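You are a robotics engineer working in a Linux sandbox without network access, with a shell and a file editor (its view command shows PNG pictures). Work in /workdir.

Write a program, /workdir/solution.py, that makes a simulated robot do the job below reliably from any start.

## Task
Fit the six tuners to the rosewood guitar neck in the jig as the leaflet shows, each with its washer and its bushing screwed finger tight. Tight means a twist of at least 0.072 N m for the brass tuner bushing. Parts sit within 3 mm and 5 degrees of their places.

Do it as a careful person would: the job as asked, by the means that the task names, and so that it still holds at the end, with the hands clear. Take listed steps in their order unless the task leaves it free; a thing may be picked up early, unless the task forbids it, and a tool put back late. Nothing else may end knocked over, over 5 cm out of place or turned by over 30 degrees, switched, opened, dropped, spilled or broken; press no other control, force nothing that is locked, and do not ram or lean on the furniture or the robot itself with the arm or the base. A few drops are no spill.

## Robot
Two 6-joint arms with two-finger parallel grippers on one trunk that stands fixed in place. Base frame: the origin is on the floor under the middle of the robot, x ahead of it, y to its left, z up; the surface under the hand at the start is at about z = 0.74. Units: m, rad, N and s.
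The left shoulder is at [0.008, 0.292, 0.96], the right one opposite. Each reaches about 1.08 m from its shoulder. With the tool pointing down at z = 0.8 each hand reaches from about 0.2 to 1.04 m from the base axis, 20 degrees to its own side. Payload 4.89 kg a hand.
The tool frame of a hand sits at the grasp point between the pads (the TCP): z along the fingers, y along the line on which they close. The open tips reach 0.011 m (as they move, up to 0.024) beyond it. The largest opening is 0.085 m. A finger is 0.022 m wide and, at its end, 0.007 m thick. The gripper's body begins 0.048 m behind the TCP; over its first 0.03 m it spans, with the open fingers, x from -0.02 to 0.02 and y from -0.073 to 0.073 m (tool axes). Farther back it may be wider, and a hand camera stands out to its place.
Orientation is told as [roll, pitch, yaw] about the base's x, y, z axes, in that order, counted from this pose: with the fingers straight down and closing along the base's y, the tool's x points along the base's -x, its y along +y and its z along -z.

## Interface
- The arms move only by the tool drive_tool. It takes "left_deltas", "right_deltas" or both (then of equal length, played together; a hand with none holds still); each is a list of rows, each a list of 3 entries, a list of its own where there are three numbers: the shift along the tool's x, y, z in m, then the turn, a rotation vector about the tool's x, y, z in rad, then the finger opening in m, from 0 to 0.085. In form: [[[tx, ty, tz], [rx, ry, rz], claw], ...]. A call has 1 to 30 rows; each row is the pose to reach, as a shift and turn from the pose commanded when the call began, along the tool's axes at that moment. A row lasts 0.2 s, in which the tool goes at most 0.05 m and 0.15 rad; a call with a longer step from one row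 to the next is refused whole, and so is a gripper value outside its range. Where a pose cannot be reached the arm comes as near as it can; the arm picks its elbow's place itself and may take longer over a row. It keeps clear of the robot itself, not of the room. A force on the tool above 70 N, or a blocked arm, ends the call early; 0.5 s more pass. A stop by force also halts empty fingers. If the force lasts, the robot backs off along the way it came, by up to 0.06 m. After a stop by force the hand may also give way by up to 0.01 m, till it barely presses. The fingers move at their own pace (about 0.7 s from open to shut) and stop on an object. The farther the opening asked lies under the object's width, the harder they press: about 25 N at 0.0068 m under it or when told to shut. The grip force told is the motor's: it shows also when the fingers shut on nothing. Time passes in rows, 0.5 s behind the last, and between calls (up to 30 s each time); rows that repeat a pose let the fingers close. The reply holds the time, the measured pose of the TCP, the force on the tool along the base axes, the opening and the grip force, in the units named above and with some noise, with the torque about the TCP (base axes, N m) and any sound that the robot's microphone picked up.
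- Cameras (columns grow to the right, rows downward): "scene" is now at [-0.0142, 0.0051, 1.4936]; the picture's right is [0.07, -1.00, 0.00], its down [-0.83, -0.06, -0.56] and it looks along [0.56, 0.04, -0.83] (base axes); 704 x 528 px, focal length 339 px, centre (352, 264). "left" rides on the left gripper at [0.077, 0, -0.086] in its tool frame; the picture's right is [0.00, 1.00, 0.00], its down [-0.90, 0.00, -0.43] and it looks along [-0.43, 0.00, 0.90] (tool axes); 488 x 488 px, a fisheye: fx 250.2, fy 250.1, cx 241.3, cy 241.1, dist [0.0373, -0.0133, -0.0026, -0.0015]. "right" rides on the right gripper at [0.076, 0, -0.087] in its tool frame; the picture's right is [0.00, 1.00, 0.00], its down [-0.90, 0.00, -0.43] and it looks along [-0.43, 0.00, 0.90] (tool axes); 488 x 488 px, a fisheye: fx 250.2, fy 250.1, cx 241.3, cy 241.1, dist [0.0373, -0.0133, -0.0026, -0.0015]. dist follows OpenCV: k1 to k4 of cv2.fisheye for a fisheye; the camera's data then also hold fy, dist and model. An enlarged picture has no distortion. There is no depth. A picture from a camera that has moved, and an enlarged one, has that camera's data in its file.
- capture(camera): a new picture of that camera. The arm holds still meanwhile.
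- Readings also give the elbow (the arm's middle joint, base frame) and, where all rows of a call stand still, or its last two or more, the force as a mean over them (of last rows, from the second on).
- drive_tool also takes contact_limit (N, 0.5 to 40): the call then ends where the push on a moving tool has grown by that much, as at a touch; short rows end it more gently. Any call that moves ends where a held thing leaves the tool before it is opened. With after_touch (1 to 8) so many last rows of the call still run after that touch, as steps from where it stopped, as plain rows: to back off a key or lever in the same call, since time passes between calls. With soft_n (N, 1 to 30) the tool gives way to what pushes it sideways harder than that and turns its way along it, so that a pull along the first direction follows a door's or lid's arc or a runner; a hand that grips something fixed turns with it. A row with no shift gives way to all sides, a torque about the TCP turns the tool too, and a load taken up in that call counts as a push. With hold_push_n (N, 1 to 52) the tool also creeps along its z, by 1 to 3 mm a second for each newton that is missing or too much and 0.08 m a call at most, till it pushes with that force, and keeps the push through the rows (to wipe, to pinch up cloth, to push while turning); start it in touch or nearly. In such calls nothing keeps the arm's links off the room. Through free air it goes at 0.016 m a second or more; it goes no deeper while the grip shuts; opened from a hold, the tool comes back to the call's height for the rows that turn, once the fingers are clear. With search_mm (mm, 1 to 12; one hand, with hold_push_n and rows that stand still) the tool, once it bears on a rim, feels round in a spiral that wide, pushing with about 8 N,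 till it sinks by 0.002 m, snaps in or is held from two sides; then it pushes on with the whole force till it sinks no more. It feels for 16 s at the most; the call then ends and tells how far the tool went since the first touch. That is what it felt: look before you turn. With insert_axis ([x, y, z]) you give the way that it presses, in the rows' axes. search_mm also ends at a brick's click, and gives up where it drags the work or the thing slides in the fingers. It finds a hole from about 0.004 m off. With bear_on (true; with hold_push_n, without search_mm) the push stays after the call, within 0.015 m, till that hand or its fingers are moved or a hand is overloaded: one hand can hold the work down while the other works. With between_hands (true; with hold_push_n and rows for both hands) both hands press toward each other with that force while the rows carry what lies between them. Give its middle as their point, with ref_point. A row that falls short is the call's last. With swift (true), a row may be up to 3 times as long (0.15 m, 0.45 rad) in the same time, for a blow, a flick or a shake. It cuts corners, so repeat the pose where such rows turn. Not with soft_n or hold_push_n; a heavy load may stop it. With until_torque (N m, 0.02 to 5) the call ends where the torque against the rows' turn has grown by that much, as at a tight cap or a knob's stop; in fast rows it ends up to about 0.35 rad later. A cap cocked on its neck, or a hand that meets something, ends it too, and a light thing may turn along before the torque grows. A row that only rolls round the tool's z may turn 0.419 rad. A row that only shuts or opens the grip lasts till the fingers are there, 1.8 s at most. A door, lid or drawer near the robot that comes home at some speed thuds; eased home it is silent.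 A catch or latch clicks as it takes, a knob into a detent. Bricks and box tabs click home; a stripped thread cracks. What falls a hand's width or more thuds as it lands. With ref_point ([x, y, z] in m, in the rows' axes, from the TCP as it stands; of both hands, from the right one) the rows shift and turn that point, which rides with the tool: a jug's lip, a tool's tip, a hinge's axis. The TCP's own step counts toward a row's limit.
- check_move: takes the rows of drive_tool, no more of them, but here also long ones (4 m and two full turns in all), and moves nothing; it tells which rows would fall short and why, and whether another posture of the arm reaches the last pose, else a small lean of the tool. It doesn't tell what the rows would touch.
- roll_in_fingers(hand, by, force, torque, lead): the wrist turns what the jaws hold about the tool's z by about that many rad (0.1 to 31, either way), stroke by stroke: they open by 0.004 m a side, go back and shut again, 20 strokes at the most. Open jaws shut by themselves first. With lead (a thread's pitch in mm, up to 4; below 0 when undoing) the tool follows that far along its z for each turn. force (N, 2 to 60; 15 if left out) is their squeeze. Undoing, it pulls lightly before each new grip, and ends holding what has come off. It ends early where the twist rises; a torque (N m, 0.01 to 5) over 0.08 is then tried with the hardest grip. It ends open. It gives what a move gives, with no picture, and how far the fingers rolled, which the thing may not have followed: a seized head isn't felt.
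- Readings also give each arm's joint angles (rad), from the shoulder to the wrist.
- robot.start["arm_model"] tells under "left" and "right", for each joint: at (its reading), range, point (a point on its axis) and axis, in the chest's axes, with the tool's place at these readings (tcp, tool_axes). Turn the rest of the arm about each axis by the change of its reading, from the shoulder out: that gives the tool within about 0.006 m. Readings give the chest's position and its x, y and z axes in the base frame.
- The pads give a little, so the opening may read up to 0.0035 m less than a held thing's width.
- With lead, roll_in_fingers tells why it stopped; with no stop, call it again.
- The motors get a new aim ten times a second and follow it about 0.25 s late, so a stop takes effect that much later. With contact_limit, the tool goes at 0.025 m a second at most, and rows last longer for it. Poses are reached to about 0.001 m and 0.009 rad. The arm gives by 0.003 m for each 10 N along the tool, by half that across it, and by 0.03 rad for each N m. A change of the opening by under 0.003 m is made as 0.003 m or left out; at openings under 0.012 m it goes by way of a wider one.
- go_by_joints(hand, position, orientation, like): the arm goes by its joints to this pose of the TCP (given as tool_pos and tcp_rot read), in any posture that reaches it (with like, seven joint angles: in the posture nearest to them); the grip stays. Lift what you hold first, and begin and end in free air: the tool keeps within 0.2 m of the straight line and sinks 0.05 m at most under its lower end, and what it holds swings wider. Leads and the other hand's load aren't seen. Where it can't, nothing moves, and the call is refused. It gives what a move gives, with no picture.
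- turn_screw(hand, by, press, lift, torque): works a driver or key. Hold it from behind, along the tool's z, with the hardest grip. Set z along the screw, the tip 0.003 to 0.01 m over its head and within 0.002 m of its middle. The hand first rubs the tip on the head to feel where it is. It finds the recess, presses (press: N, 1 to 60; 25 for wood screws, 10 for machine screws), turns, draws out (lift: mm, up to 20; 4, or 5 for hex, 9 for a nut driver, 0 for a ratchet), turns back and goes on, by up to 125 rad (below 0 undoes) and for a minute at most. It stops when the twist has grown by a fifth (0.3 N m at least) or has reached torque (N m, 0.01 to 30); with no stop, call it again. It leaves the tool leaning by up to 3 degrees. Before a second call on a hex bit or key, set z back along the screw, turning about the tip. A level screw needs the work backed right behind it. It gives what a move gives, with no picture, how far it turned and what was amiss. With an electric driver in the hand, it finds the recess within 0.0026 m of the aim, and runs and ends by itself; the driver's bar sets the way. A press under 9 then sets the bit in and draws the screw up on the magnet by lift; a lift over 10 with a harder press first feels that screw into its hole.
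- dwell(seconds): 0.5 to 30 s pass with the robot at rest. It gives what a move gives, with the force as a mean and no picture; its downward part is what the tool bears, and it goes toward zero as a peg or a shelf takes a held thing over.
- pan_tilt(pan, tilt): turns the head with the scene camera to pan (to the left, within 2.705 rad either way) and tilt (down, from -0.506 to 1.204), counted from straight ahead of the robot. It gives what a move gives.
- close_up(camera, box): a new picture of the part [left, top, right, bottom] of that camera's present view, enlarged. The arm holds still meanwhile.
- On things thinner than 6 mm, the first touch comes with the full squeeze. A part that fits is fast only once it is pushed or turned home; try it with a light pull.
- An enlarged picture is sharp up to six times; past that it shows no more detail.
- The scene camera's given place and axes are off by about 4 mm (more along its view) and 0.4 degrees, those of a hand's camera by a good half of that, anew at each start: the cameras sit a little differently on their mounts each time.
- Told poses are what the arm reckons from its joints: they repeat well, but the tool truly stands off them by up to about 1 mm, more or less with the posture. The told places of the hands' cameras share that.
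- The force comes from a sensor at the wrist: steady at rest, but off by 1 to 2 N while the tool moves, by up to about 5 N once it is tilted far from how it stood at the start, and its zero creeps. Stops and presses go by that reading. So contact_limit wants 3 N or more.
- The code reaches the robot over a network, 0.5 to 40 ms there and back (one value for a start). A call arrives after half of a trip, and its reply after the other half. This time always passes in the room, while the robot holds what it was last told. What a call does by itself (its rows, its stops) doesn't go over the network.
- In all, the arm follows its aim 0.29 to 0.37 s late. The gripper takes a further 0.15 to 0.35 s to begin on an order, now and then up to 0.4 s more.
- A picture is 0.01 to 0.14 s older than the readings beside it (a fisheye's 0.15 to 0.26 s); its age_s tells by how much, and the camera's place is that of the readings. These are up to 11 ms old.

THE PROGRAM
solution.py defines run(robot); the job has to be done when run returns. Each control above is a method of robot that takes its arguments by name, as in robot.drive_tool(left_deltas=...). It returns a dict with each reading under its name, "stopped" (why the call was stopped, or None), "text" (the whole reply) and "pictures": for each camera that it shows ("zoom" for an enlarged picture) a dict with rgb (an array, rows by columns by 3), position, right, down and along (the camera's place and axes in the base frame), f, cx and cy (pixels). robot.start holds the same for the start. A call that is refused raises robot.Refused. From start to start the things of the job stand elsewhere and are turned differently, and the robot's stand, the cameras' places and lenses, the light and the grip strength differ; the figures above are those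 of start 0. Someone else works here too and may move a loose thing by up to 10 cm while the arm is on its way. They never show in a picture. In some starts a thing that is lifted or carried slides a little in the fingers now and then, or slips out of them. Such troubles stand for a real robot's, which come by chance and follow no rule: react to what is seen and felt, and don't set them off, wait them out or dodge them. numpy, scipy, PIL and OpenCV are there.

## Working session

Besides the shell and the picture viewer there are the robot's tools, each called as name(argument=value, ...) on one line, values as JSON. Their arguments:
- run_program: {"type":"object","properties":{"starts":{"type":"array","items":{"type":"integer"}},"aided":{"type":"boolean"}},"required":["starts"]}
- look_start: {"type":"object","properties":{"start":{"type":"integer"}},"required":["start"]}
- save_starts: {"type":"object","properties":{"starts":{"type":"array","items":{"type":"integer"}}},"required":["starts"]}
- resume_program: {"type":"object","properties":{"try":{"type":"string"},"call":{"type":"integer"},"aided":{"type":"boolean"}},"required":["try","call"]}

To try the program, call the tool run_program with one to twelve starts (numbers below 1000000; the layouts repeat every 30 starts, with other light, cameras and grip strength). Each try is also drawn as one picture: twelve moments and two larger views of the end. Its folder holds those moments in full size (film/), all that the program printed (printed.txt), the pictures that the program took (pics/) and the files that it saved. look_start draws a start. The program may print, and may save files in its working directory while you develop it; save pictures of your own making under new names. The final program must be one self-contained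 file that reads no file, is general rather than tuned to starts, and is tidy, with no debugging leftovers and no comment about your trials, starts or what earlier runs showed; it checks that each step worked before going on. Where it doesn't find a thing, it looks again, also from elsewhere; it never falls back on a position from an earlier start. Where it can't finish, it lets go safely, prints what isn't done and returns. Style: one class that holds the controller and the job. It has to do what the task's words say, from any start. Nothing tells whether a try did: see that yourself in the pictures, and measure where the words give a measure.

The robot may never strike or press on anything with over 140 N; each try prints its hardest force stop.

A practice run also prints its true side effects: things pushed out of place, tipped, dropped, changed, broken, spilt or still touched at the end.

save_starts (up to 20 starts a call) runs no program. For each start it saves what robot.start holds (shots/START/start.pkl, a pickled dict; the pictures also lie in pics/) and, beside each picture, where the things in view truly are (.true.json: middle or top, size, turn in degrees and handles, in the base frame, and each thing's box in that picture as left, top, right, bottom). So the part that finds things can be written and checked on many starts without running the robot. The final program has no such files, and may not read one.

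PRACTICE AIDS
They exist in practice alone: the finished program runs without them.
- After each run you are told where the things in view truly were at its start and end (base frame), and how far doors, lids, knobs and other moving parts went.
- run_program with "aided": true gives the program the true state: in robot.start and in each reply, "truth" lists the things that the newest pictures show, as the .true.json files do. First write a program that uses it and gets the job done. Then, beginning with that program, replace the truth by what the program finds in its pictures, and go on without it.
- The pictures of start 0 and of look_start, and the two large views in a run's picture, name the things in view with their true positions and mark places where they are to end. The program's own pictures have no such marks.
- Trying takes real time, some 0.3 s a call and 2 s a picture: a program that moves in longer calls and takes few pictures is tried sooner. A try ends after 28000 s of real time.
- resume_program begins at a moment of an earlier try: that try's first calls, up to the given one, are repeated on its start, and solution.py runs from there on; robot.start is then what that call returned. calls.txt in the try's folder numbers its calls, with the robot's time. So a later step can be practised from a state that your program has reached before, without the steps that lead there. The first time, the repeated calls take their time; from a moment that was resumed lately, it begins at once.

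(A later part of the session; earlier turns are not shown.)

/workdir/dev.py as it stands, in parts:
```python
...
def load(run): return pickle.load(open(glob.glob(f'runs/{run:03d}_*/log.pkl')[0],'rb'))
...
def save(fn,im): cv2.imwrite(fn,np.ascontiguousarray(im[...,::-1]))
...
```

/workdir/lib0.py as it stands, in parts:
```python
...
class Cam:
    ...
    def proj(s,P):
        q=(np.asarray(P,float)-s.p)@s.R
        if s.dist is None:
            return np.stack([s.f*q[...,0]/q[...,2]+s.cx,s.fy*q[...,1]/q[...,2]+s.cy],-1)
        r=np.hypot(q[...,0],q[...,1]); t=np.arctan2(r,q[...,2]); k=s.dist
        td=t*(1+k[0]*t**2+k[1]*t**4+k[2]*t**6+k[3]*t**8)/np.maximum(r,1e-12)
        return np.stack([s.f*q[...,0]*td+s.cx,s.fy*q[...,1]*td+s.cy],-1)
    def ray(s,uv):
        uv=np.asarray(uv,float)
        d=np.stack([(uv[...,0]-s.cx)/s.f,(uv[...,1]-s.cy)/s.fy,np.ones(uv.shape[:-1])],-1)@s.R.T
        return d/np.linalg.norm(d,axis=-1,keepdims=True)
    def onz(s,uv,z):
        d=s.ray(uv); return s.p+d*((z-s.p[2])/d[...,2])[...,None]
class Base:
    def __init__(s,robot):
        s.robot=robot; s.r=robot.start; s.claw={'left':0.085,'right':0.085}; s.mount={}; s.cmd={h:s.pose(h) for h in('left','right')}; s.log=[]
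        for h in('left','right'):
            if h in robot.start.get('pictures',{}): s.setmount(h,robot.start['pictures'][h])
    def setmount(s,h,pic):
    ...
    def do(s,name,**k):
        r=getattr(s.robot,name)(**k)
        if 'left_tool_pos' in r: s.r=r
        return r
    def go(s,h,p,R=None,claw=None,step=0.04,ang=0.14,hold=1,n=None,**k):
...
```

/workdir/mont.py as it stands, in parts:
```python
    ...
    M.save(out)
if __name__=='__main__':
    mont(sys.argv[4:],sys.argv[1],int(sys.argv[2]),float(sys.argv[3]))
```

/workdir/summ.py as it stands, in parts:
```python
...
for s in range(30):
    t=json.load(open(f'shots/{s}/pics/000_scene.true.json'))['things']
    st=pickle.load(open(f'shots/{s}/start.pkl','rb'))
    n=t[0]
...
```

View /workdir/v/a.png

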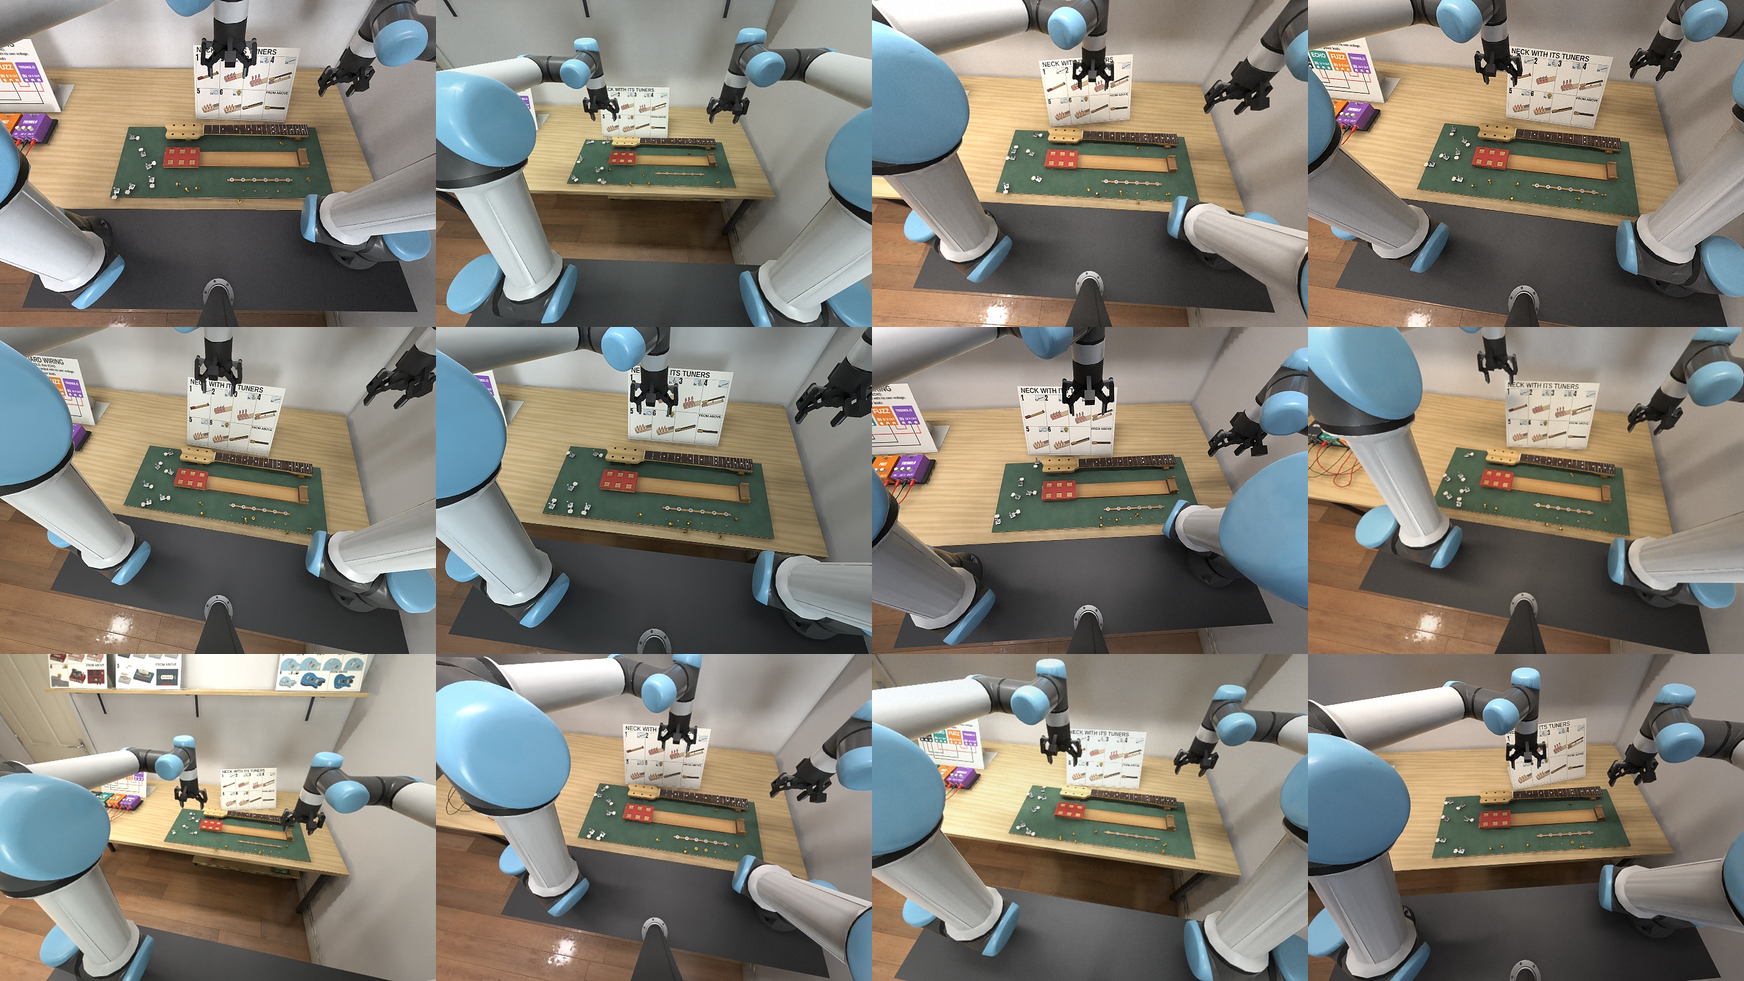

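```bash
cd /workdir; cat > t.py <<'E'
from dev import *
def cam(s): return Cam(pickle.load(open(f'shots/{s}/start.pkl','rb'))['pictures']['scene'])
def px(s,x,y):
    k=[1,2,4,5,8,13,19,20,21,24,27,29].index(s); return np.array([(x-k%4*436)/.62,(y-k//4*327)/.62])
c=cam(21); print('neck .914 -.021')
for n,p,z in (('table front right',(348,874),.74),('table back right',(312,797),.74),('table back left',(130,775),.74),('floor/wall right',(330,975),0),('floor/wall right',(300,905),0),('plate edge',(200,962),.797)):
    print(n,c.onz(px(21,*p),z))
def onx(c,uv,x):
    d=c.ray(uv); return c.p+d*(x-c.p[0])/d[0]
for n,p in (('bracket bottom',(197,718)),('shelf',(200,696))):
    print(n,[onx(c,px(21,*p),x) for x in (1.15,1.25,1.35)])
c=cam(27); print('neck .714 -.021')
for n,p,z in (('table front right',(1263,884),.74),('floor/wall right',(1212,890),0),('plate edge',(1100,905),.797),('plate edge',(1100,905),.74)):
    print(n,c.onz(px(27,*p),z))
c=cam(1)
for n,p,z in (('plate edge',(200,210),.797),('plate corner',(23,303),.797),('plate corner',(417,308),.797),('pole',(217,292),.797)):
    print(n,c.onz(px(1,*p),z))
E
python3 t.py
cat > e.py <<'E'
def run(robot):
    b=Base(robot)
    b.go('left',[0.45,0.52,1.12]); b.go('right',[0.45,-0.47,1.12])
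    b.do('pan_tilt',pan=0.0,tilt=1.0)
    pic=robot.capture(camera='scene')['pictures']['scene']; c=Cam(pic); b.log.append(pic)
    import json,glob
    f=c.rgb.astype(float)+8; red=((np.log(f[...,0]/f[...,1])>0.7)&(np.log(f[...,0]/f[...,2])>0.7)&(abs(np.log(f[...,1]/f[...,2]))<0.3)).astype(np.uint8)
    V,U=np.nonzero(red); P=c.onz(np.stack([U,V],1)+.5,0.778); P=P[(abs(P[:,1]-0.15)<0.2)&(P[:,0]>0.25)&(P[:,0]<1)]
    J=np.median(P,0); print(np.round(J,3))
    for y in (0.17,-0.15,-0.47):
        C=np.array([[J[0]+dx,J[1]+y+dy,0.75] for dx in(-0.23,0.21) for dy in(-0.17,0.17)])
        uv=c.proj(C); lo=np.maximum(uv.min(0),0); hi=np.minimum(uv.max(0),[704,528])
        b.log.append(robot.close_up(camera='scene',box=[float(lo[0]),float(lo[1]),float(hi[0]),float(hi[1])])['pictures']['zoom'])
    b.save()
E
cat lib0.py e.py > solution.py
```

```text
neck .914 -.021
table front right [ 0.5906 -0.5598  0.74  ]
table back right [ 1.3362 -0.5579  0.74  ]
table back left [1.4477 1.2207 0.74  ]
floor/wall right [ 0.3168 -0.6831  0.    ]
floor/wall right [ 0.752  -0.5729  0.    ]
plate edge [0.1071 0.0961 0.797 ]
bracket bottom [array([1.15  , 0.3576, 1.3306]), array([1.25  , 0.3873, 1.3144]), array([1.35  , 0.417 , 1.2983])]
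shelf [array([1.15  , 0.3304, 1.4415]), array([1.25  , 0.3577, 1.435 ]), array([1.35  , 0.3851, 1.4285])]
neck .714 -.021
table front right [ 0.349  -0.6317  0.74  ]
floor/wall right [ 0.5877 -0.85    0.    ]
plate edge [0.154  0.0043 0.797 ]
plate edge [0.1675 0.0036 0.74  ]
plate edge [0.1631 0.0647 0.797 ]
plate corner [-0.1062  0.5535  0.797 ]
plate corner [-0.1105 -0.5585  0.797 ]
pole [-0.0762  0.0036  0.797 ]
```

run_program(starts=[0,1,2,3,4,5,6,7,8,9,10,11])

```text
start 0: the program ran to its end; ended at 6 s after 7 calls; force stops 0; side effects: none; picture: runs/007_start0/film.png
truly, at the start (base frame, m): rosewood guitar neck middle [0.614, -0.071, 0.783], turned -90.0 degrees; bass side tuner middle [0.599, 0.339, 0.768], turned -39.0 degrees; tuner washer middle [0.394, -0.05, 0.758], turned -90.0 degrees; bass side tuner middle [0.4, 0.371, 0.768], turned -179.0 degrees; tuner washer middle [0.394, -0.094, 0.758], turned -90.0 degrees; bass side tuner middle [0.408, 0.252, 0.768], turned 21.0 degrees; tuner washer middle [0.394, -0.138, 0.758], turned -90.0 degrees; treble side tuner middle [0.346, 0.239, 0.768], turned -103.0 degrees; tuner washer middle [0.394, -0.182, 0.758], turned -90.0 degrees; treble side tuner middle [0.346, 0.345, 0.768], turned 105.0 degrees; tuner washer middle [0.394, -0.226, 0.758], turned -90.0 degrees; treble side tuner middle [0.347, 0.396, 0.768], turned -92.0 degrees; tuner washer middle [0.394, -0.27, 0.758], turned -90.0 degrees; brass tuner bushing middle [0.394, 0.18, 0.755], turned 171.0 degrees; brass tuner bushing middle [0.421, -0.08, 0.755], turned 1.0 degrees; brass tuner bushing middle [0.372, 0.068, 0.755], turned -153.0 degrees
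truly, at the end (base frame, m): rosewood guitar neck middle [0.614, -0.071, 0.783], turned -90.0 degrees; bass side tuner middle [0.599, 0.339, 0.768], turned -39.0 degrees; tuner washer middle [0.394, -0.05, 0.758], turned -90.0 degrees; bass side tuner middle [0.4, 0.371, 0.768], turned -179.0 degrees; tuner washer middle [0.394, -0.094, 0.758], turned -90.0 degrees; bass side tuner middle [0.408, 0.252, 0.768], turned 21.0 degrees; tuner washer middle [0.394, -0.138, 0.758], turned -90.0 degrees; treble side tuner middle [0.346, 0.239, 0.768], turned -103.0 degrees; tuner washer middle [0.394, -0.182, 0.758], turned -90.0 degrees; treble side tuner middle [0.346, 0.345, 0.768], turned 105.0 degrees; tuner washer middle [0.394, -0.226, 0.758], turned -90.0 degrees; treble side tuner middle [0.347, 0.396, 0.768], turned -92.0 degrees; tuner washer middle [0.394, -0.27, 0.758], turned -90.0 degrees; brass tuner bushing middle [0.394, 0.18, 0.755], turned 171.0 degrees; brass tuner bushing middle [0.421, -0.08, 0.755], turned 1.0 degrees; brass tuner bushing middle [0.372, 0.068, 0.755], turned -153.0 degrees
[0.483 0.148 0.778]

start 1: the program ran to its end; ended at 7 s after 7 calls; force stops 0; side effects: none; picture: runs/007_start1/film.png
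truly, at the start (base frame, m): rosewood guitar neck middle [0.514, -0.071, 0.783], turned -90.0 degrees; bass side tuner middle [0.418, 0.326, 0.768], turned 113.0 degrees; tuner washer middle [0.294, -0.05, 0.758], turned -90.0 degrees; bass side tuner middle [0.357, 0.279, 0.768], turned 32.0 degrees; tuner washer middle [0.294, -0.094, 0.758], turned -90.0 degrees; bass side tuner middle [0.281, 0.263, 0.768], turned -88.0 degrees; tuner washer middle [0.294, -0.138, 0.758], turned -90.0 degrees; treble side tuner middle [0.233, 0.393, 0.768], turned 92.0 degrees; tuner washer middle [0.294, -0.182, 0.758], turned -90.0 degrees; treble side tuner middle [0.252, 0.343, 0.768], turned 70.0 degrees; tuner washer middle [0.294, -0.226, 0.758], turned -90.0 degrees; treble side tuner middle [0.493, 0.375, 0.768], turned -178.0 degrees; tuner washer middle [0.294, -0.27, 0.758], turned -90.0 degrees; brass tuner bushing middle [0.251, 0.123, 0.755], turned -130.0 degrees; brass tuner bushing middle [0.274, 0.16, 0.755], turned -83.0 degrees; brass tuner bushing middle [0.258, 0.084, 0.755], turned -80.0 degrees
truly, at the end (base frame, m): rosewood guitar neck middle [0.514, -0.071, 0.783], turned -90.0 degrees; bass side tuner middle [0.418, 0.326, 0.768], turned 113.0 degrees; tuner washer middle [0.294, -0.05, 0.758], turned -90.0 degrees; bass side tuner middle [0.357, 0.279, 0.768], turned 32.0 degrees; tuner washer middle [0.294, -0.094, 0.758], turned -90.0 degrees; bass side tuner middle [0.281, 0.263, 0.768], turned -88.0 degrees; tuner washer middle [0.294, -0.138, 0.758], turned -90.0 degrees; treble side tuner middle [0.233, 0.393, 0.768], turned 92.0 degrees; tuner washer middle [0.294, -0.182, 0.758], turned -90.0 degrees; treble side tuner middle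 [0.252, 0.343, 0.768], turned 70.0 degrees; tuner washer middle [0.294, -0.226, 0.758], turned -90.0 degrees; treble side tuner middle [0.493, 0.375, 0.768], turned -178.0 degrees; tuner washer middle [0.294, -0.27, 0.758], turned -90.0 degrees; brass tuner bushing middle [0.251, 0.123, 0.755], turned -130.0 degrees; brass tuner bushing middle [0.274, 0.16, 0.755], turned -83.0 degrees; brass tuner bushing middle [0.258, 0.084, 0.755], turned -80.0 degrees
[0.385 0.152 0.778]

start 2: the program ran to its end; ended at 6 s after 7 calls; force stops 0; side effects: none; picture: runs/007_start2/film.png
truly, at the start (base frame, m): rosewood guitar neck middle [0.814, -0.021, 0.783], turned -90.0 degrees; bass side tuner middle [0.533, 0.289, 0.768], turned 145.0 degrees; tuner washer middle [0.594, 0.0, 0.758], turned -90.0 degrees; bass side tuner middle [0.545, 0.434, 0.768], turned -46.0 degrees; tuner washer middle [0.594, -0.044, 0.758], turned -90.0 degrees; bass side tuner middle [0.609, 0.319, 0.768], turned 29.0 degrees; tuner washer middle [0.594, -0.088, 0.758], turned -90.0 degrees; treble side tuner middle [0.674, 0.443, 0.768], turned 81.0 degrees; tuner washer middle [0.594, -0.132, 0.758], turned -90.0 degrees; treble side tuner middle [0.83, 0.33, 0.768], turned 37.0 degrees; tuner washer middle [0.594, -0.176, 0.758], turned -90.0 degrees; treble side tuner middle [0.828, 0.429, 0.768], turned -158.0 degrees; tuner washer middle [0.594, -0.22, 0.758], turned -90.0 degrees; brass tuner bushing middle [0.611, 0.266, 0.755], turned -32.0 degrees; brass tuner bushing middle [0.522, 0.137, 0.755], turned -157.0 degrees; brass tuner bushing middle [0.53, 0.048, 0.755], turned -9.0 degrees
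truly, at the end (base frame, m): rosewood guitar neck middle [0.814, -0.021, 0.783], turned -90.0 degrees; bass side tuner middle [0.533, 0.289, 0.768], turned 145.0 degrees; tuner washer middle [0.594, 0.0, 0.758], turned -90.0 degrees; bass side tuner middle [0.545, 0.434, 0.768], turned -46.0 degrees; tuner washer middle [0.594, -0.044, 0.758], turned -90.0 degrees; bass side tuner middle [0.609, 0.319, 0.768], turned 29.0 degrees; tuner washer middle [0.594, -0.088, 0.758], turned -90.0 degrees; treble side tuner middle [0.674, 0.443, 0.768], turned 81.0 degrees; tuner washer middle [0.594, -0.132, 0.758], turned -90.0 degrees; treble side tuner middle [0.83, 0.33, 0.768], turned 37.0 degrees; tuner washer middle [0.594, -0.176, 0.758], turned -90.0 degrees; treble side tuner middle [0.828, 0.429, 0.768], turned -158.0 degrees; tuner washer middle [0.594, -0.22, 0.758], turned -90.0 degrees; brass tuner bushing middle [0.611, 0.266, 0.755], turned -32.0 degrees; brass tuner bushing middle [0.522, 0.137, 0.755], turned -157.0 degrees; brass tuner bushing middle [0.53, 0.048, 0.755], turned -9.0 degrees
[0.679 0.207 0.778]

start 3: the program ran to its end; ended at 6 s after 7 calls; force stops 0; side effects: none; picture: runs/007_start3/film.png
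truly, at the start (base frame, m): rosewood guitar neck middle [0.564, -0.021, 0.783], turned -90.0 degrees; bass side tuner middle [0.352, 0.414, 0.768], turned -166.0 degrees; tuner washer middle [0.344, 0.0, 0.758], turned -90.0 degrees; bass side tuner middle [0.575, 0.328, 0.768], turned 110.0 degrees; tuner washer middle [0.344, -0.044, 0.758], turned -90.0 degrees; bass side tuner middle [0.285, 0.373, 0.768], turned -25.0 degrees; tuner washer middle [0.344, -0.088, 0.758], turned -90.0 degrees; treble side tuner middle [0.497, 0.389, 0.768], turned -140.0 degrees; tuner washer middle [0.344, -0.132, 0.758], turned -90.0 degrees; treble side tuner middle [0.343, 0.309, 0.768], turned 140.0 degrees; tuner washer middle [0.344, -0.176, 0.758], turned -90.0 degrees; treble side tuner middle [0.412, 0.341, 0.768], turned -164.0 degrees; tuner washer middle [0.344, -0.22, 0.758], turned -90.0 degrees; brass tuner bushing middle [0.281, -0.092, 0.755], turned 125.0 degrees; brass tuner bushing middle [0.292, 0.196, 0.755], turned 119.0 degrees; brass tuner bushing middle [0.297, 0.073, 0.755], turned 42.0 degrees
truly, at the end (base frame, m): rosewood guitar neck middle [0.564, -0.021, 0.783], turned -90.0 degrees; bass side tuner middle [0.352, 0.414, 0.768], turned -166.0 degrees; tuner washer middle [0.344, 0.0, 0.758], turned -90.0 degrees; bass side tuner middle [0.575, 0.328, 0.768], turned 110.0 degrees; tuner washer middle [0.344, -0.044, 0.758], turned -90.0 degrees; bass side tuner middle [0.285, 0.373, 0.768], turned -25.0 degrees; tuner washer middle [0.344, -0.088, 0.758], turned -90.0 degrees; treble side tuner middle [0.497, 0.389, 0.768], turned -140.0 degrees; tuner washer middle [0.344, -0.132, 0.758], turned -90.0 degrees; treble side tuner middle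 [0.343, 0.309, 0.768], turned 140.0 degrees; tuner washer middle [0.344, -0.176, 0.758], turned -90.0 degrees; treble side tuner middle [0.412, 0.341, 0.768], turned -164.0 degrees; tuner washer middle [0.344, -0.22, 0.758], turned -90.0 degrees; brass tuner bushing middle [0.281, -0.092, 0.755], turned 125.0 degrees; brass tuner bushing middle [0.292, 0.196, 0.755], turned 119.0 degrees; brass tuner bushing middle [0.297, 0.073, 0.755], turned 42.0 degrees
[0.443 0.201 0.778]

start 4: the program ran to its end; ended at 6 s after 7 calls; force stops 0; side effects: none; picture: runs/007_start4/film.png
truly, at the start (base frame, m): rosewood guitar neck middle [0.514, -0.071, 0.783], turned -90.0 degrees; bass side tuner middle [0.525, 0.294, 0.768], turned -8.0 degrees; tuner washer middle [0.294, -0.05, 0.758], turned -90.0 degrees; bass side tuner middle [0.387, 0.394, 0.768], turned 177.0 degrees; tuner washer middle [0.294, -0.094, 0.758], turned -90.0 degrees; bass side tuner middle [0.289, 0.253, 0.768], turned 160.0 degrees; tuner washer middle [0.294, -0.138, 0.758], turned -90.0 degrees; treble side tuner middle [0.435, 0.386, 0.768], turned -90.0 degrees; tuner washer middle [0.294, -0.182, 0.758], turned -90.0 degrees; treble side tuner middle [0.421, 0.31, 0.768], turned -23.0 degrees; tuner washer middle [0.294, -0.226, 0.758], turned -90.0 degrees; treble side tuner middle [0.237, 0.373, 0.768], turned 106.0 degrees; tuner washer middle [0.294, -0.27, 0.758], turned -90.0 degrees; brass tuner bushing middle [0.206, -0.185, 0.747], turned 172.0 degrees; brass tuner bushing middle [0.235, -0.016, 0.755], turned -97.0 degrees; brass tuner bushing middle [0.254, 0.025, 0.755], turned 26.0 degrees
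truly, at the end (base frame, m): rosewood guitar neck middle [0.514, -0.071, 0.783], turned -90.0 degrees; bass side tuner middle [0.525, 0.294, 0.768], turned -8.0 degrees; tuner washer middle [0.294, -0.05, 0.758], turned -90.0 degrees; bass side tuner middle [0.387, 0.394, 0.768], turned 177.0 degrees; tuner washer middle [0.294, -0.094, 0.758], turned -90.0 degrees; bass side tuner middle [0.289, 0.253, 0.768], turned 160.0 degrees; tuner washer middle [0.294, -0.138, 0.758], turned -90.0 degrees; treble side tuner middle [0.435, 0.386, 0.768], turned -90.0 degrees; tuner washer middle [0.294, -0.182, 0.758], turned -90.0 degrees; treble side tuner middle [0.421, 0.31, 0.768], turned -23.0 degrees; tuner washer middle [0.294, -0.226, 0.758], turned -90.0 degrees; treble side tuner middle [0.237, 0.373, 0.768], turned 106.0 degrees; tuner washer middle [0.294, -0.27, 0.758], turned -90.0 degrees; brass tuner bushing middle [0.206, -0.185, 0.747], turned 172.0 degrees; brass tuner bushing middle [0.235, -0.016, 0.755], turned -97.0 degrees; brass tuner bushing middle [0.254, 0.025, 0.755], turned 26.0 degrees
[0.381 0.155 0.778]

start 5: the program ran to its end; ended at 6 s after 7 calls; force stops 0; side effects: none; picture: runs/007_start5/film.png
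truly, at the start (base frame, m): rosewood guitar neck middle [0.514, -0.021, 0.783], turned -90.0 degrees; bass side tuner middle [0.374, 0.404, 0.768], turned 157.0 degrees; tuner washer middle [0.294, 0.0, 0.758], turned -90.0 degrees; bass side tuner middle [0.28, 0.318, 0.768], turned 173.0 degrees; tuner washer middle [0.294, -0.044, 0.758], turned -90.0 degrees; bass side tuner middle [0.33, 0.453, 0.768], turned 178.0 degrees; tuner washer middle [0.294, -0.088, 0.758], turned -90.0 degrees; treble side tuner middle [0.391, 0.352, 0.768], turned 103.0 degrees; tuner washer middle [0.294, -0.132, 0.758], turned -90.0 degrees; treble side tuner middle [0.457, 0.332, 0.768], turned 148.0 degrees; tuner washer middle [0.294, -0.176, 0.758], turned -90.0 degrees; treble side tuner middle [0.509, 0.409, 0.768], turned 97.0 degrees; tuner washer middle [0.294, -0.22, 0.758], turned -90.0 degrees; brass tuner bushing middle [0.232, 0.092, 0.755], turned 38.0 degrees; brass tuner bushing middle [0.262, 0.247, 0.755], turned -54.0 degrees; brass tuner bushing middle [0.29, 0.08, 0.755], turned 99.0 degrees
truly, at the end (base frame, m): rosewood guitar neck middle [0.514, -0.021, 0.783], turned -90.0 degrees; bass side tuner middle [0.374, 0.404, 0.768], turned 157.0 degrees; tuner washer middle [0.294, 0.0, 0.758], turned -90.0 degrees; bass side tuner middle [0.28, 0.318, 0.768], turned 173.0 degrees; tuner washer middle [0.294, -0.044, 0.758], turned -90.0 degrees; bass side tuner middle [0.33, 0.453, 0.768], turned 178.0 degrees; tuner washer middle [0.294, -0.088, 0.758], turned -90.0 degrees; treble side tuner middle [0.391, 0.352, 0.768], turned 103.0 degrees; tuner washer middle [0.294, -0.132, 0.758], turned -90.0 degrees; treble side tuner middle [0.457, 0.332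, 0.768], turned 148.0 degrees; tuner washer middle [0.294, -0.176, 0.758], turned -90.0 degrees; treble side tuner middle [0.509, 0.409, 0.768], turned 97.0 degrees; tuner washer middle [0.294, -0.22, 0.758], turned -90.0 degrees; brass tuner bushing middle [0.232, 0.092, 0.755], turned 38.0 degrees; brass tuner bushing middle [0.262, 0.247, 0.755], turned -54.0 degrees; brass tuner bushing middle [0.29, 0.08, 0.755], turned 99.0 degrees
[0.387 0.204 0.778]

start 6: the program ran to its end; ended at 6 s after 7 calls; force stops 0; side effects: none; picture: runs/007_start6/film.png
truly, at the start (base frame, m): rosewood guitar neck middle [0.714, -0.021, 0.783], turned -90.0 degrees; bass side tuner middle [0.571, 0.381, 0.768], turned -41.0 degrees; tuner washer middle [0.494, 0.0, 0.758], turned -90.0 degrees; bass side tuner middle [0.693, 0.343, 0.768], turned -41.0 degrees; tuner washer middle [0.494, -0.044, 0.758], turned -90.0 degrees; bass side tuner middle [0.453, 0.41, 0.768], turned 135.0 degrees; tuner washer middle [0.494, -0.088, 0.758], turned -90.0 degrees; treble side tuner middle [0.634, 0.437, 0.768], turned -90.0 degrees; tuner washer middle [0.494, -0.132, 0.758], turned -90.0 degrees; treble side tuner middle [0.457, 0.316, 0.768], turned -38.0 degrees; tuner washer middle [0.494, -0.176, 0.758], turned -90.0 degrees; treble side tuner middle [0.705, 0.445, 0.768], turned -72.0 degrees; tuner washer middle [0.494, -0.22, 0.758], turned -90.0 degrees; brass tuner bushing middle [0.459, 0.265, 0.755], turned 178.0 degrees; brass tuner bushing middle [0.429, -0.007, 0.755], turned -12.0 degrees; brass tuner bushing middle [0.427, 0.047, 0.755], turned 73.0 degrees
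truly, at the end (base frame, m): rosewood guitar neck middle [0.714, -0.021, 0.783], turned -90.0 degrees; bass side tuner middle [0.571, 0.381, 0.768], turned -41.0 degrees; tuner washer middle [0.494, 0.0, 0.758], turned -90.0 degrees; bass side tuner middle [0.693, 0.343, 0.768], turned -41.0 degrees; tuner washer middle [0.494, -0.044, 0.758], turned -90.0 degrees; bass side tuner middle [0.453, 0.41, 0.768], turned 135.0 degrees; tuner washer middle [0.494, -0.088, 0.758], turned -90.0 degrees; treble side tuner middle [0.634, 0.437, 0.768], turned -90.0 degrees; tuner washer middle [0.494, -0.132, 0.758], turned -90.0 degrees; treble side tuner middle [0.457, 0.316, 0.768], turned -38.0 degrees; tuner washer middle [0.494, -0.176, 0.758], turned -90.0 degrees; treble side tuner middle [0.705, 0.445, 0.768], turned -72.0 degrees; tuner washer middle [0.494, -0.22, 0.758], turned -90.0 degrees; brass tuner bushing middle [0.459, 0.265, 0.755], turned 178.0 degrees; brass tuner bushing middle [0.429, -0.007, 0.755], turned -12.0 degrees; brass tuner bushing middle [0.427, 0.047, 0.755], turned 73.0 degrees
[0.584 0.212 0.778]

start 7: the program ran to its end; ended at 6 s after 7 calls; force stops 0; side effects: none; picture: runs/007_start7/film.png
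truly, at the start (base frame, m): rosewood guitar neck middle [0.614, -0.021, 0.783], turned -90.0 degrees; bass side tuner middle [0.363, 0.391, 0.768], turned -161.0 degrees; tuner washer middle [0.394, 0.0, 0.758], turned -90.0 degrees; bass side tuner middle [0.351, 0.304, 0.768], turned -40.0 degrees; tuner washer middle [0.394, -0.044, 0.758], turned -90.0 degrees; bass side tuner middle [0.485, 0.376, 0.768], turned 9.0 degrees; tuner washer middle [0.394, -0.088, 0.758], turned -90.0 degrees; treble side tuner middle [0.434, 0.347, 0.768], turned 45.0 degrees; tuner washer middle [0.394, -0.132, 0.758], turned -90.0 degrees; treble side tuner middle [0.6, 0.327, 0.768], turned -33.0 degrees; tuner washer middle [0.394, -0.176, 0.758], turned -90.0 degrees; treble side tuner middle [0.445, 0.439, 0.768], turned 50.0 degrees; tuner washer middle [0.394, -0.22, 0.758], turned -90.0 degrees; brass tuner bushing middle [0.335, 0.168, 0.755], turned 107.0 degrees; brass tuner bushing middle [0.387, 0.226, 0.755], turned -16.0 degrees; brass tuner bushing middle [0.336, 0.05, 0.755], turned 119.0 degrees
truly, at the end (base frame, m): rosewood guitar neck middle [0.614, -0.021, 0.783], turned -90.0 degrees; bass side tuner middle [0.363, 0.391, 0.768], turned -161.0 degrees; tuner washer middle [0.394, 0.0, 0.758], turned -90.0 degrees; bass side tuner middle [0.351, 0.304, 0.768], turned -40.0 degrees; tuner washer middle [0.394, -0.044, 0.758], turned -90.0 degrees; bass side tuner middle [0.485, 0.376, 0.768], turned 9.0 degrees; tuner washer middle [0.394, -0.088, 0.758], turned -90.0 degrees; treble side tuner middle [0.434, 0.347, 0.768], turned 45.0 degrees; tuner washer middle [0.394, -0.132, 0.758], turned -90.0 degrees; treble side tuner middle [0.6, 0.327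, 0.768], turned -33.0 degrees; tuner washer middle [0.394, -0.176, 0.758], turned -90.0 degrees; treble side tuner middle [0.445, 0.439, 0.768], turned 50.0 degrees; tuner washer middle [0.394, -0.22, 0.758], turned -90.0 degrees; brass tuner bushing middle [0.335, 0.168, 0.755], turned 107.0 degrees; brass tuner bushing middle [0.387, 0.226, 0.755], turned -16.0 degrees; brass tuner bushing middle [0.336, 0.05, 0.755], turned 119.0 degrees
[0.484 0.195 0.778]

start 8: the program ran to its end; ended at 6 s after 7 calls; force stops 0; side effects: none; picture: runs/007_start8/film.png
truly, at the start (base frame, m): rosewood guitar neck middle [0.514, -0.021, 0.783], turned -90.0 degrees; bass side tuner middle [0.413, 0.319, 0.768], turned 160.0 degrees; tuner washer middle [0.294, 0.0, 0.758], turned -90.0 degrees; bass side tuner middle [0.441, 0.377, 0.768], turned 66.0 degrees; tuner washer middle [0.294, -0.044, 0.758], turned -90.0 degrees; bass side tuner middle [0.243, 0.368, 0.768], turned -156.0 degrees; tuner washer middle [0.294, -0.088, 0.758], turned -90.0 degrees; treble side tuner middle [0.28, 0.297, 0.768], turned -159.0 degrees; tuner washer middle [0.294, -0.132, 0.758], turned -90.0 degrees; treble side tuner middle [0.518, 0.352, 0.768], turned 33.0 degrees; tuner washer middle [0.294, -0.176, 0.758], turned -90.0 degrees; treble side tuner middle [0.327, 0.389, 0.768], turned 178.0 degrees; tuner washer middle [0.294, -0.22, 0.758], turned -90.0 degrees; brass tuner bushing middle [0.281, 0.138, 0.755], turned -110.0 degrees; brass tuner bushing middle [0.239, -0.058, 0.755], turned -155.0 degrees; brass tuner bushing middle [0.249, -0.088, 0.756], turned -90.0 degrees
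truly, at the end (base frame, m): rosewood guitar neck middle [0.514, -0.021, 0.783], turned -90.0 degrees; bass side tuner middle [0.413, 0.319, 0.768], turned 160.0 degrees; tuner washer middle [0.294, 0.0, 0.758], turned -90.0 degrees; bass side tuner middle [0.441, 0.377, 0.768], turned 66.0 degrees; tuner washer middle [0.294, -0.044, 0.758], turned -90.0 degrees; bass side tuner middle [0.243, 0.368, 0.768], turned -156.0 degrees; tuner washer middle [0.294, -0.088, 0.758], turned -90.0 degrees; treble side tuner middle [0.28, 0.297, 0.768], turned -159.0 degrees; tuner washer middle [0.294, -0.132, 0.758], turned -90.0 degrees; treble side tuner middle [0.518, 0.352, 0.768], turned 33.0 degrees; tuner washer middle [0.294, -0.176, 0.758], turned -90.0 degrees; treble side tuner middle [0.327, 0.389, 0.768], turned 178.0 degrees; tuner washer middle [0.294, -0.22, 0.758], turned -90.0 degrees; brass tuner bushing middle [0.281, 0.138, 0.755], turned -110.0 degrees; brass tuner bushing middle [0.239, -0.058, 0.755], turned -155.0 degrees; brass tuner bushing middle [0.249, -0.088, 0.756], turned -90.0 degrees
[0.381 0.204 0.778]

start 9: the program ran to its end; ended at 6 s after 7 calls; force stops 0; side effects: none; picture: runs/007_start9/film.png
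truly, at the start (base frame, m): rosewood guitar neck middle [0.514, -0.071, 0.783], turned -90.0 degrees; bass side tuner middle [0.525, 0.289, 0.768], turned -26.0 degrees; tuner washer middle [0.294, -0.05, 0.758], turned -90.0 degrees; bass side tuner middle [0.48, 0.354, 0.768], turned -74.0 degrees; tuner washer middle [0.294, -0.094, 0.758], turned -90.0 degrees; bass side tuner middle [0.346, 0.387, 0.768], turned 27.0 degrees; tuner washer middle [0.294, -0.138, 0.758], turned -90.0 degrees; treble side tuner middle [0.417, 0.333, 0.768], turned 88.0 degrees; tuner washer middle [0.294, -0.182, 0.758], turned -90.0 degrees; treble side tuner middle [0.251, 0.287, 0.768], turned 107.0 degrees; tuner washer middle [0.294, -0.226, 0.758], turned -90.0 degrees; treble side tuner middle [0.274, 0.232, 0.768], turned -71.0 degrees; tuner washer middle [0.294, -0.27, 0.758], turned -90.0 degrees; brass tuner bushing middle [0.258, 0.068, 0.755], turned -58.0 degrees; brass tuner bushing middle [0.231, 0.145, 0.755], turned 42.0 degrees; brass tuner bushing middle [0.247, 0.021, 0.755], turned -81.0 degrees
truly, at the end (base frame, m): rosewood guitar neck middle [0.514, -0.071, 0.783], turned -90.0 degrees; bass side tuner middle [0.525, 0.289, 0.768], turned -26.0 degrees; tuner washer middle [0.294, -0.05, 0.758], turned -90.0 degrees; bass side tuner middle [0.48, 0.354, 0.768], turned -74.0 degrees; tuner washer middle [0.294, -0.094, 0.758], turned -90.0 degrees; bass side tuner middle [0.346, 0.387, 0.768], turned 27.0 degrees; tuner washer middle [0.294, -0.138, 0.758], turned -90.0 degrees; treble side tuner middle [0.417, 0.333, 0.768], turned 88.0 degrees; tuner washer middle [0.294, -0.182, 0.758], turned -90.0 degrees; treble side tuner middle [0.251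, 0.287, 0.768], turned 107.0 degrees; tuner washer middle [0.294, -0.226, 0.758], turned -90.0 degrees; treble side tuner middle [0.274, 0.232, 0.768], turned -71.0 degrees; tuner washer middle [0.294, -0.27, 0.758], turned -90.0 degrees; brass tuner bushing middle [0.258, 0.068, 0.755], turned -58.0 degrees; brass tuner bushing middle [0.231, 0.145, 0.755], turned 42.0 degrees; brass tuner bushing middle [0.247, 0.021, 0.755], turned -81.0 degrees
[0.388 0.152 0.778]

start 10: the program ran to its end; ended at 6 s after 7 calls; force stops 0; side effects: none; picture: runs/007_start10/film.png
truly, at the start (base frame, m): rosewood guitar neck middle [0.564, -0.071, 0.783], turned -90.0 degrees; bass side tuner middle [0.304, 0.248, 0.768], turned 69.0 degrees; tuner washer middle [0.344, -0.05, 0.758], turned -90.0 degrees; bass side tuner middle [0.309, 0.376, 0.768], turned 63.0 degrees; tuner washer middle [0.344, -0.094, 0.758], turned -90.0 degrees; bass side tuner middle [0.566, 0.338, 0.768], turned 141.0 degrees; tuner washer middle [0.344, -0.138, 0.758], turned -90.0 degrees; treble side tuner middle [0.489, 0.282, 0.768], turned 90.0 degrees; tuner washer middle [0.344, -0.182, 0.758], turned -90.0 degrees; treble side tuner middle [0.303, 0.307, 0.768], turned 130.0 degrees; tuner washer middle [0.344, -0.226, 0.758], turned -90.0 degrees; treble side tuner middle [0.39, 0.394, 0.768], turned 117.0 degrees; tuner washer middle [0.344, -0.27, 0.758], turned -90.0 degrees; brass tuner bushing middle [0.369, 0.209, 0.755], turned 141.0 degrees; brass tuner bushing middle [0.315, -0.165, 0.755], turned 175.0 degrees; brass tuner bushing middle [0.305, -0.004, 0.755], turned -92.0 degrees
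truly, at the end (base frame, m): rosewood guitar neck middle [0.564, -0.071, 0.783], turned -90.0 degrees; bass side tuner middle [0.304, 0.248, 0.768], turned 69.0 degrees; tuner washer middle [0.344, -0.05, 0.758], turned -90.0 degrees; bass side tuner middle [0.309, 0.376, 0.768], turned 63.0 degrees; tuner washer middle [0.344, -0.094, 0.758], turned -90.0 degrees; bass side tuner middle [0.566, 0.338, 0.768], turned 141.0 degrees; tuner washer middle [0.344, -0.138, 0.758], turned -90.0 degrees; treble side tuner middle [0.489, 0.282, 0.768], turned 90.0 degrees; tuner washer middle [0.344, -0.182, 0.758], turned -90.0 degrees; treble side tuner middle [0.303, 0.307, 0.768], turned 130.0 degrees; tuner washer middle [0.344, -0.226, 0.758], turned -90.0 degrees; treble side tuner middle [0.39, 0.394, 0.768], turned 117.0 degrees; tuner washer middle [0.344, -0.27, 0.758], turned -90.0 degrees; brass tuner bushing middle [0.369, 0.209, 0.755], turned 141.0 degrees; brass tuner bushing middle [0.315, -0.165, 0.755], turned 175.0 degrees; brass tuner bushing middle [0.305, -0.004, 0.755], turned -92.0 degrees
[0.445 0.158 0.778]

start 11: the program ran to its end; ended at 6 s after 7 calls; force stops 0; side effects: none; picture: runs/007_start11/film.png
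truly, at the start (base frame, m): rosewood guitar neck middle [0.514, -0.021, 0.783], turned -90.0 degrees; bass side tuner middle [0.319, 0.436, 0.768], turned -90.0 degrees; tuner washer middle [0.294, 0.0, 0.758], turned -90.0 degrees; bass side tuner middle [0.243, 0.276, 0.768], turned -17.0 degrees; tuner washer middle [0.294, -0.044, 0.758], turned -90.0 degrees; bass side tuner middle [0.417, 0.448, 0.768], turned 111.0 degrees; tuner washer middle [0.294, -0.088, 0.758], turned -90.0 degrees; treble side tuner middle [0.51, 0.337, 0.768], turned -61.0 degrees; tuner washer middle [0.294, -0.132, 0.758], turned -90.0 degrees; treble side tuner middle [0.247, 0.448, 0.768], turned 31.0 degrees; tuner washer middle [0.294, -0.176, 0.758], turned -90.0 degrees; treble side tuner middle [0.412, 0.352, 0.768], turned -70.0 degrees; tuner washer middle [0.294, -0.22, 0.758], turned -90.0 degrees; brass tuner bushing middle [0.301, 0.255, 0.755], turned -168.0 degrees; brass tuner bushing middle [0.237, 0.11, 0.755], turned 152.0 degrees; brass tuner bushing middle [0.268, 0.144, 0.755], turned -96.0 degrees
truly, at the end (base frame, m): rosewood guitar neck middle [0.514, -0.021, 0.783], turned -90.0 degrees; bass side tuner middle [0.319, 0.436, 0.768], turned -90.0 degrees; tuner washer middle [0.294, 0.0, 0.758], turned -90.0 degrees; bass side tuner middle [0.243, 0.276, 0.768], turned -17.0 degrees; tuner washer middle [0.294, -0.044, 0.758], turned -90.0 degrees; bass side tuner middle [0.417, 0.448, 0.768], turned 111.0 degrees; tuner washer middle [0.294, -0.088, 0.758], turned -90.0 degrees; treble side tuner middle [0.51, 0.337, 0.768], turned -61.0 degrees; tuner washer middle [0.294, -0.132, 0.758], turned -90.0 degrees; treble side tuner middle [0.247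, 0.448, 0.768], turned 31.0 degrees; tuner washer middle [0.294, -0.176, 0.758], turned -90.0 degrees; treble side tuner middle [0.412, 0.352, 0.768], turned -70.0 degrees; tuner washer middle [0.294, -0.22, 0.758], turned -90.0 degrees; brass tuner bushing middle [0.301, 0.255, 0.755], turned -168.0 degrees; brass tuner bushing middle [0.237, 0.11, 0.755], turned 152.0 degrees; brass tuner bushing middle [0.268, 0.144, 0.755], turned -96.0 degrees
[0.388 0.205 0.778]
```

```bash
cd /workdir; cat > strip.py <<'E'
from dev import *
import sys,json
def strip(s,run,x0=-0.335,x1=0.06,y0=-0.46,y1=0.5,res=0.0006):
    L=pickle.load(open(f'runs/{run:03d}_start{s}/log.pkl','rb'))
    n=json.load(open(f'shots/{s}/pics/000_scene.true.json'))['things'][0]['centre']
    X,Y=np.meshgrid(np.arange(x1,x0,-res)+n[0],np.arange(y1,y0,-res)+n[1],indexing='ij')
    P=np.stack([X,Y,np.full_like(X,0.753)],-1); out=np.zeros(X.shape+(3,),np.uint8)
    for d in L[1:]:
        c=Cam(d); uv=c.proj(P).astype(np.float32)-.5
        m=(uv>=0).all(-1)&(uv[...,0]<703)&(uv[...,1]<527)
        out[m]=cv2.remap(c.rgb,uv[...,0],uv[...,1],cv2.INTER_LINEAR)[m]
    cv2.putText(out,f'{s} {n[:2]}',(5,20),0,0.6,(255,255,0),2)
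    return out
if __name__=='__main__':
    run=int(sys.argv[1]); save('v/a.png',np.vstack([strip(int(s),run,x1=-0.165,y1=0.34) for s in sys.argv[2:8]]))
    save('v/b.png',np.vstack([strip(int(s),run,x1=-0.165,y1=0.34) for s in sys.argv[8:14]]))
E
python3 strip.py 7 0 1 2 3 4 5 6 7 8 9 10 11
```

```text
(no output)
```

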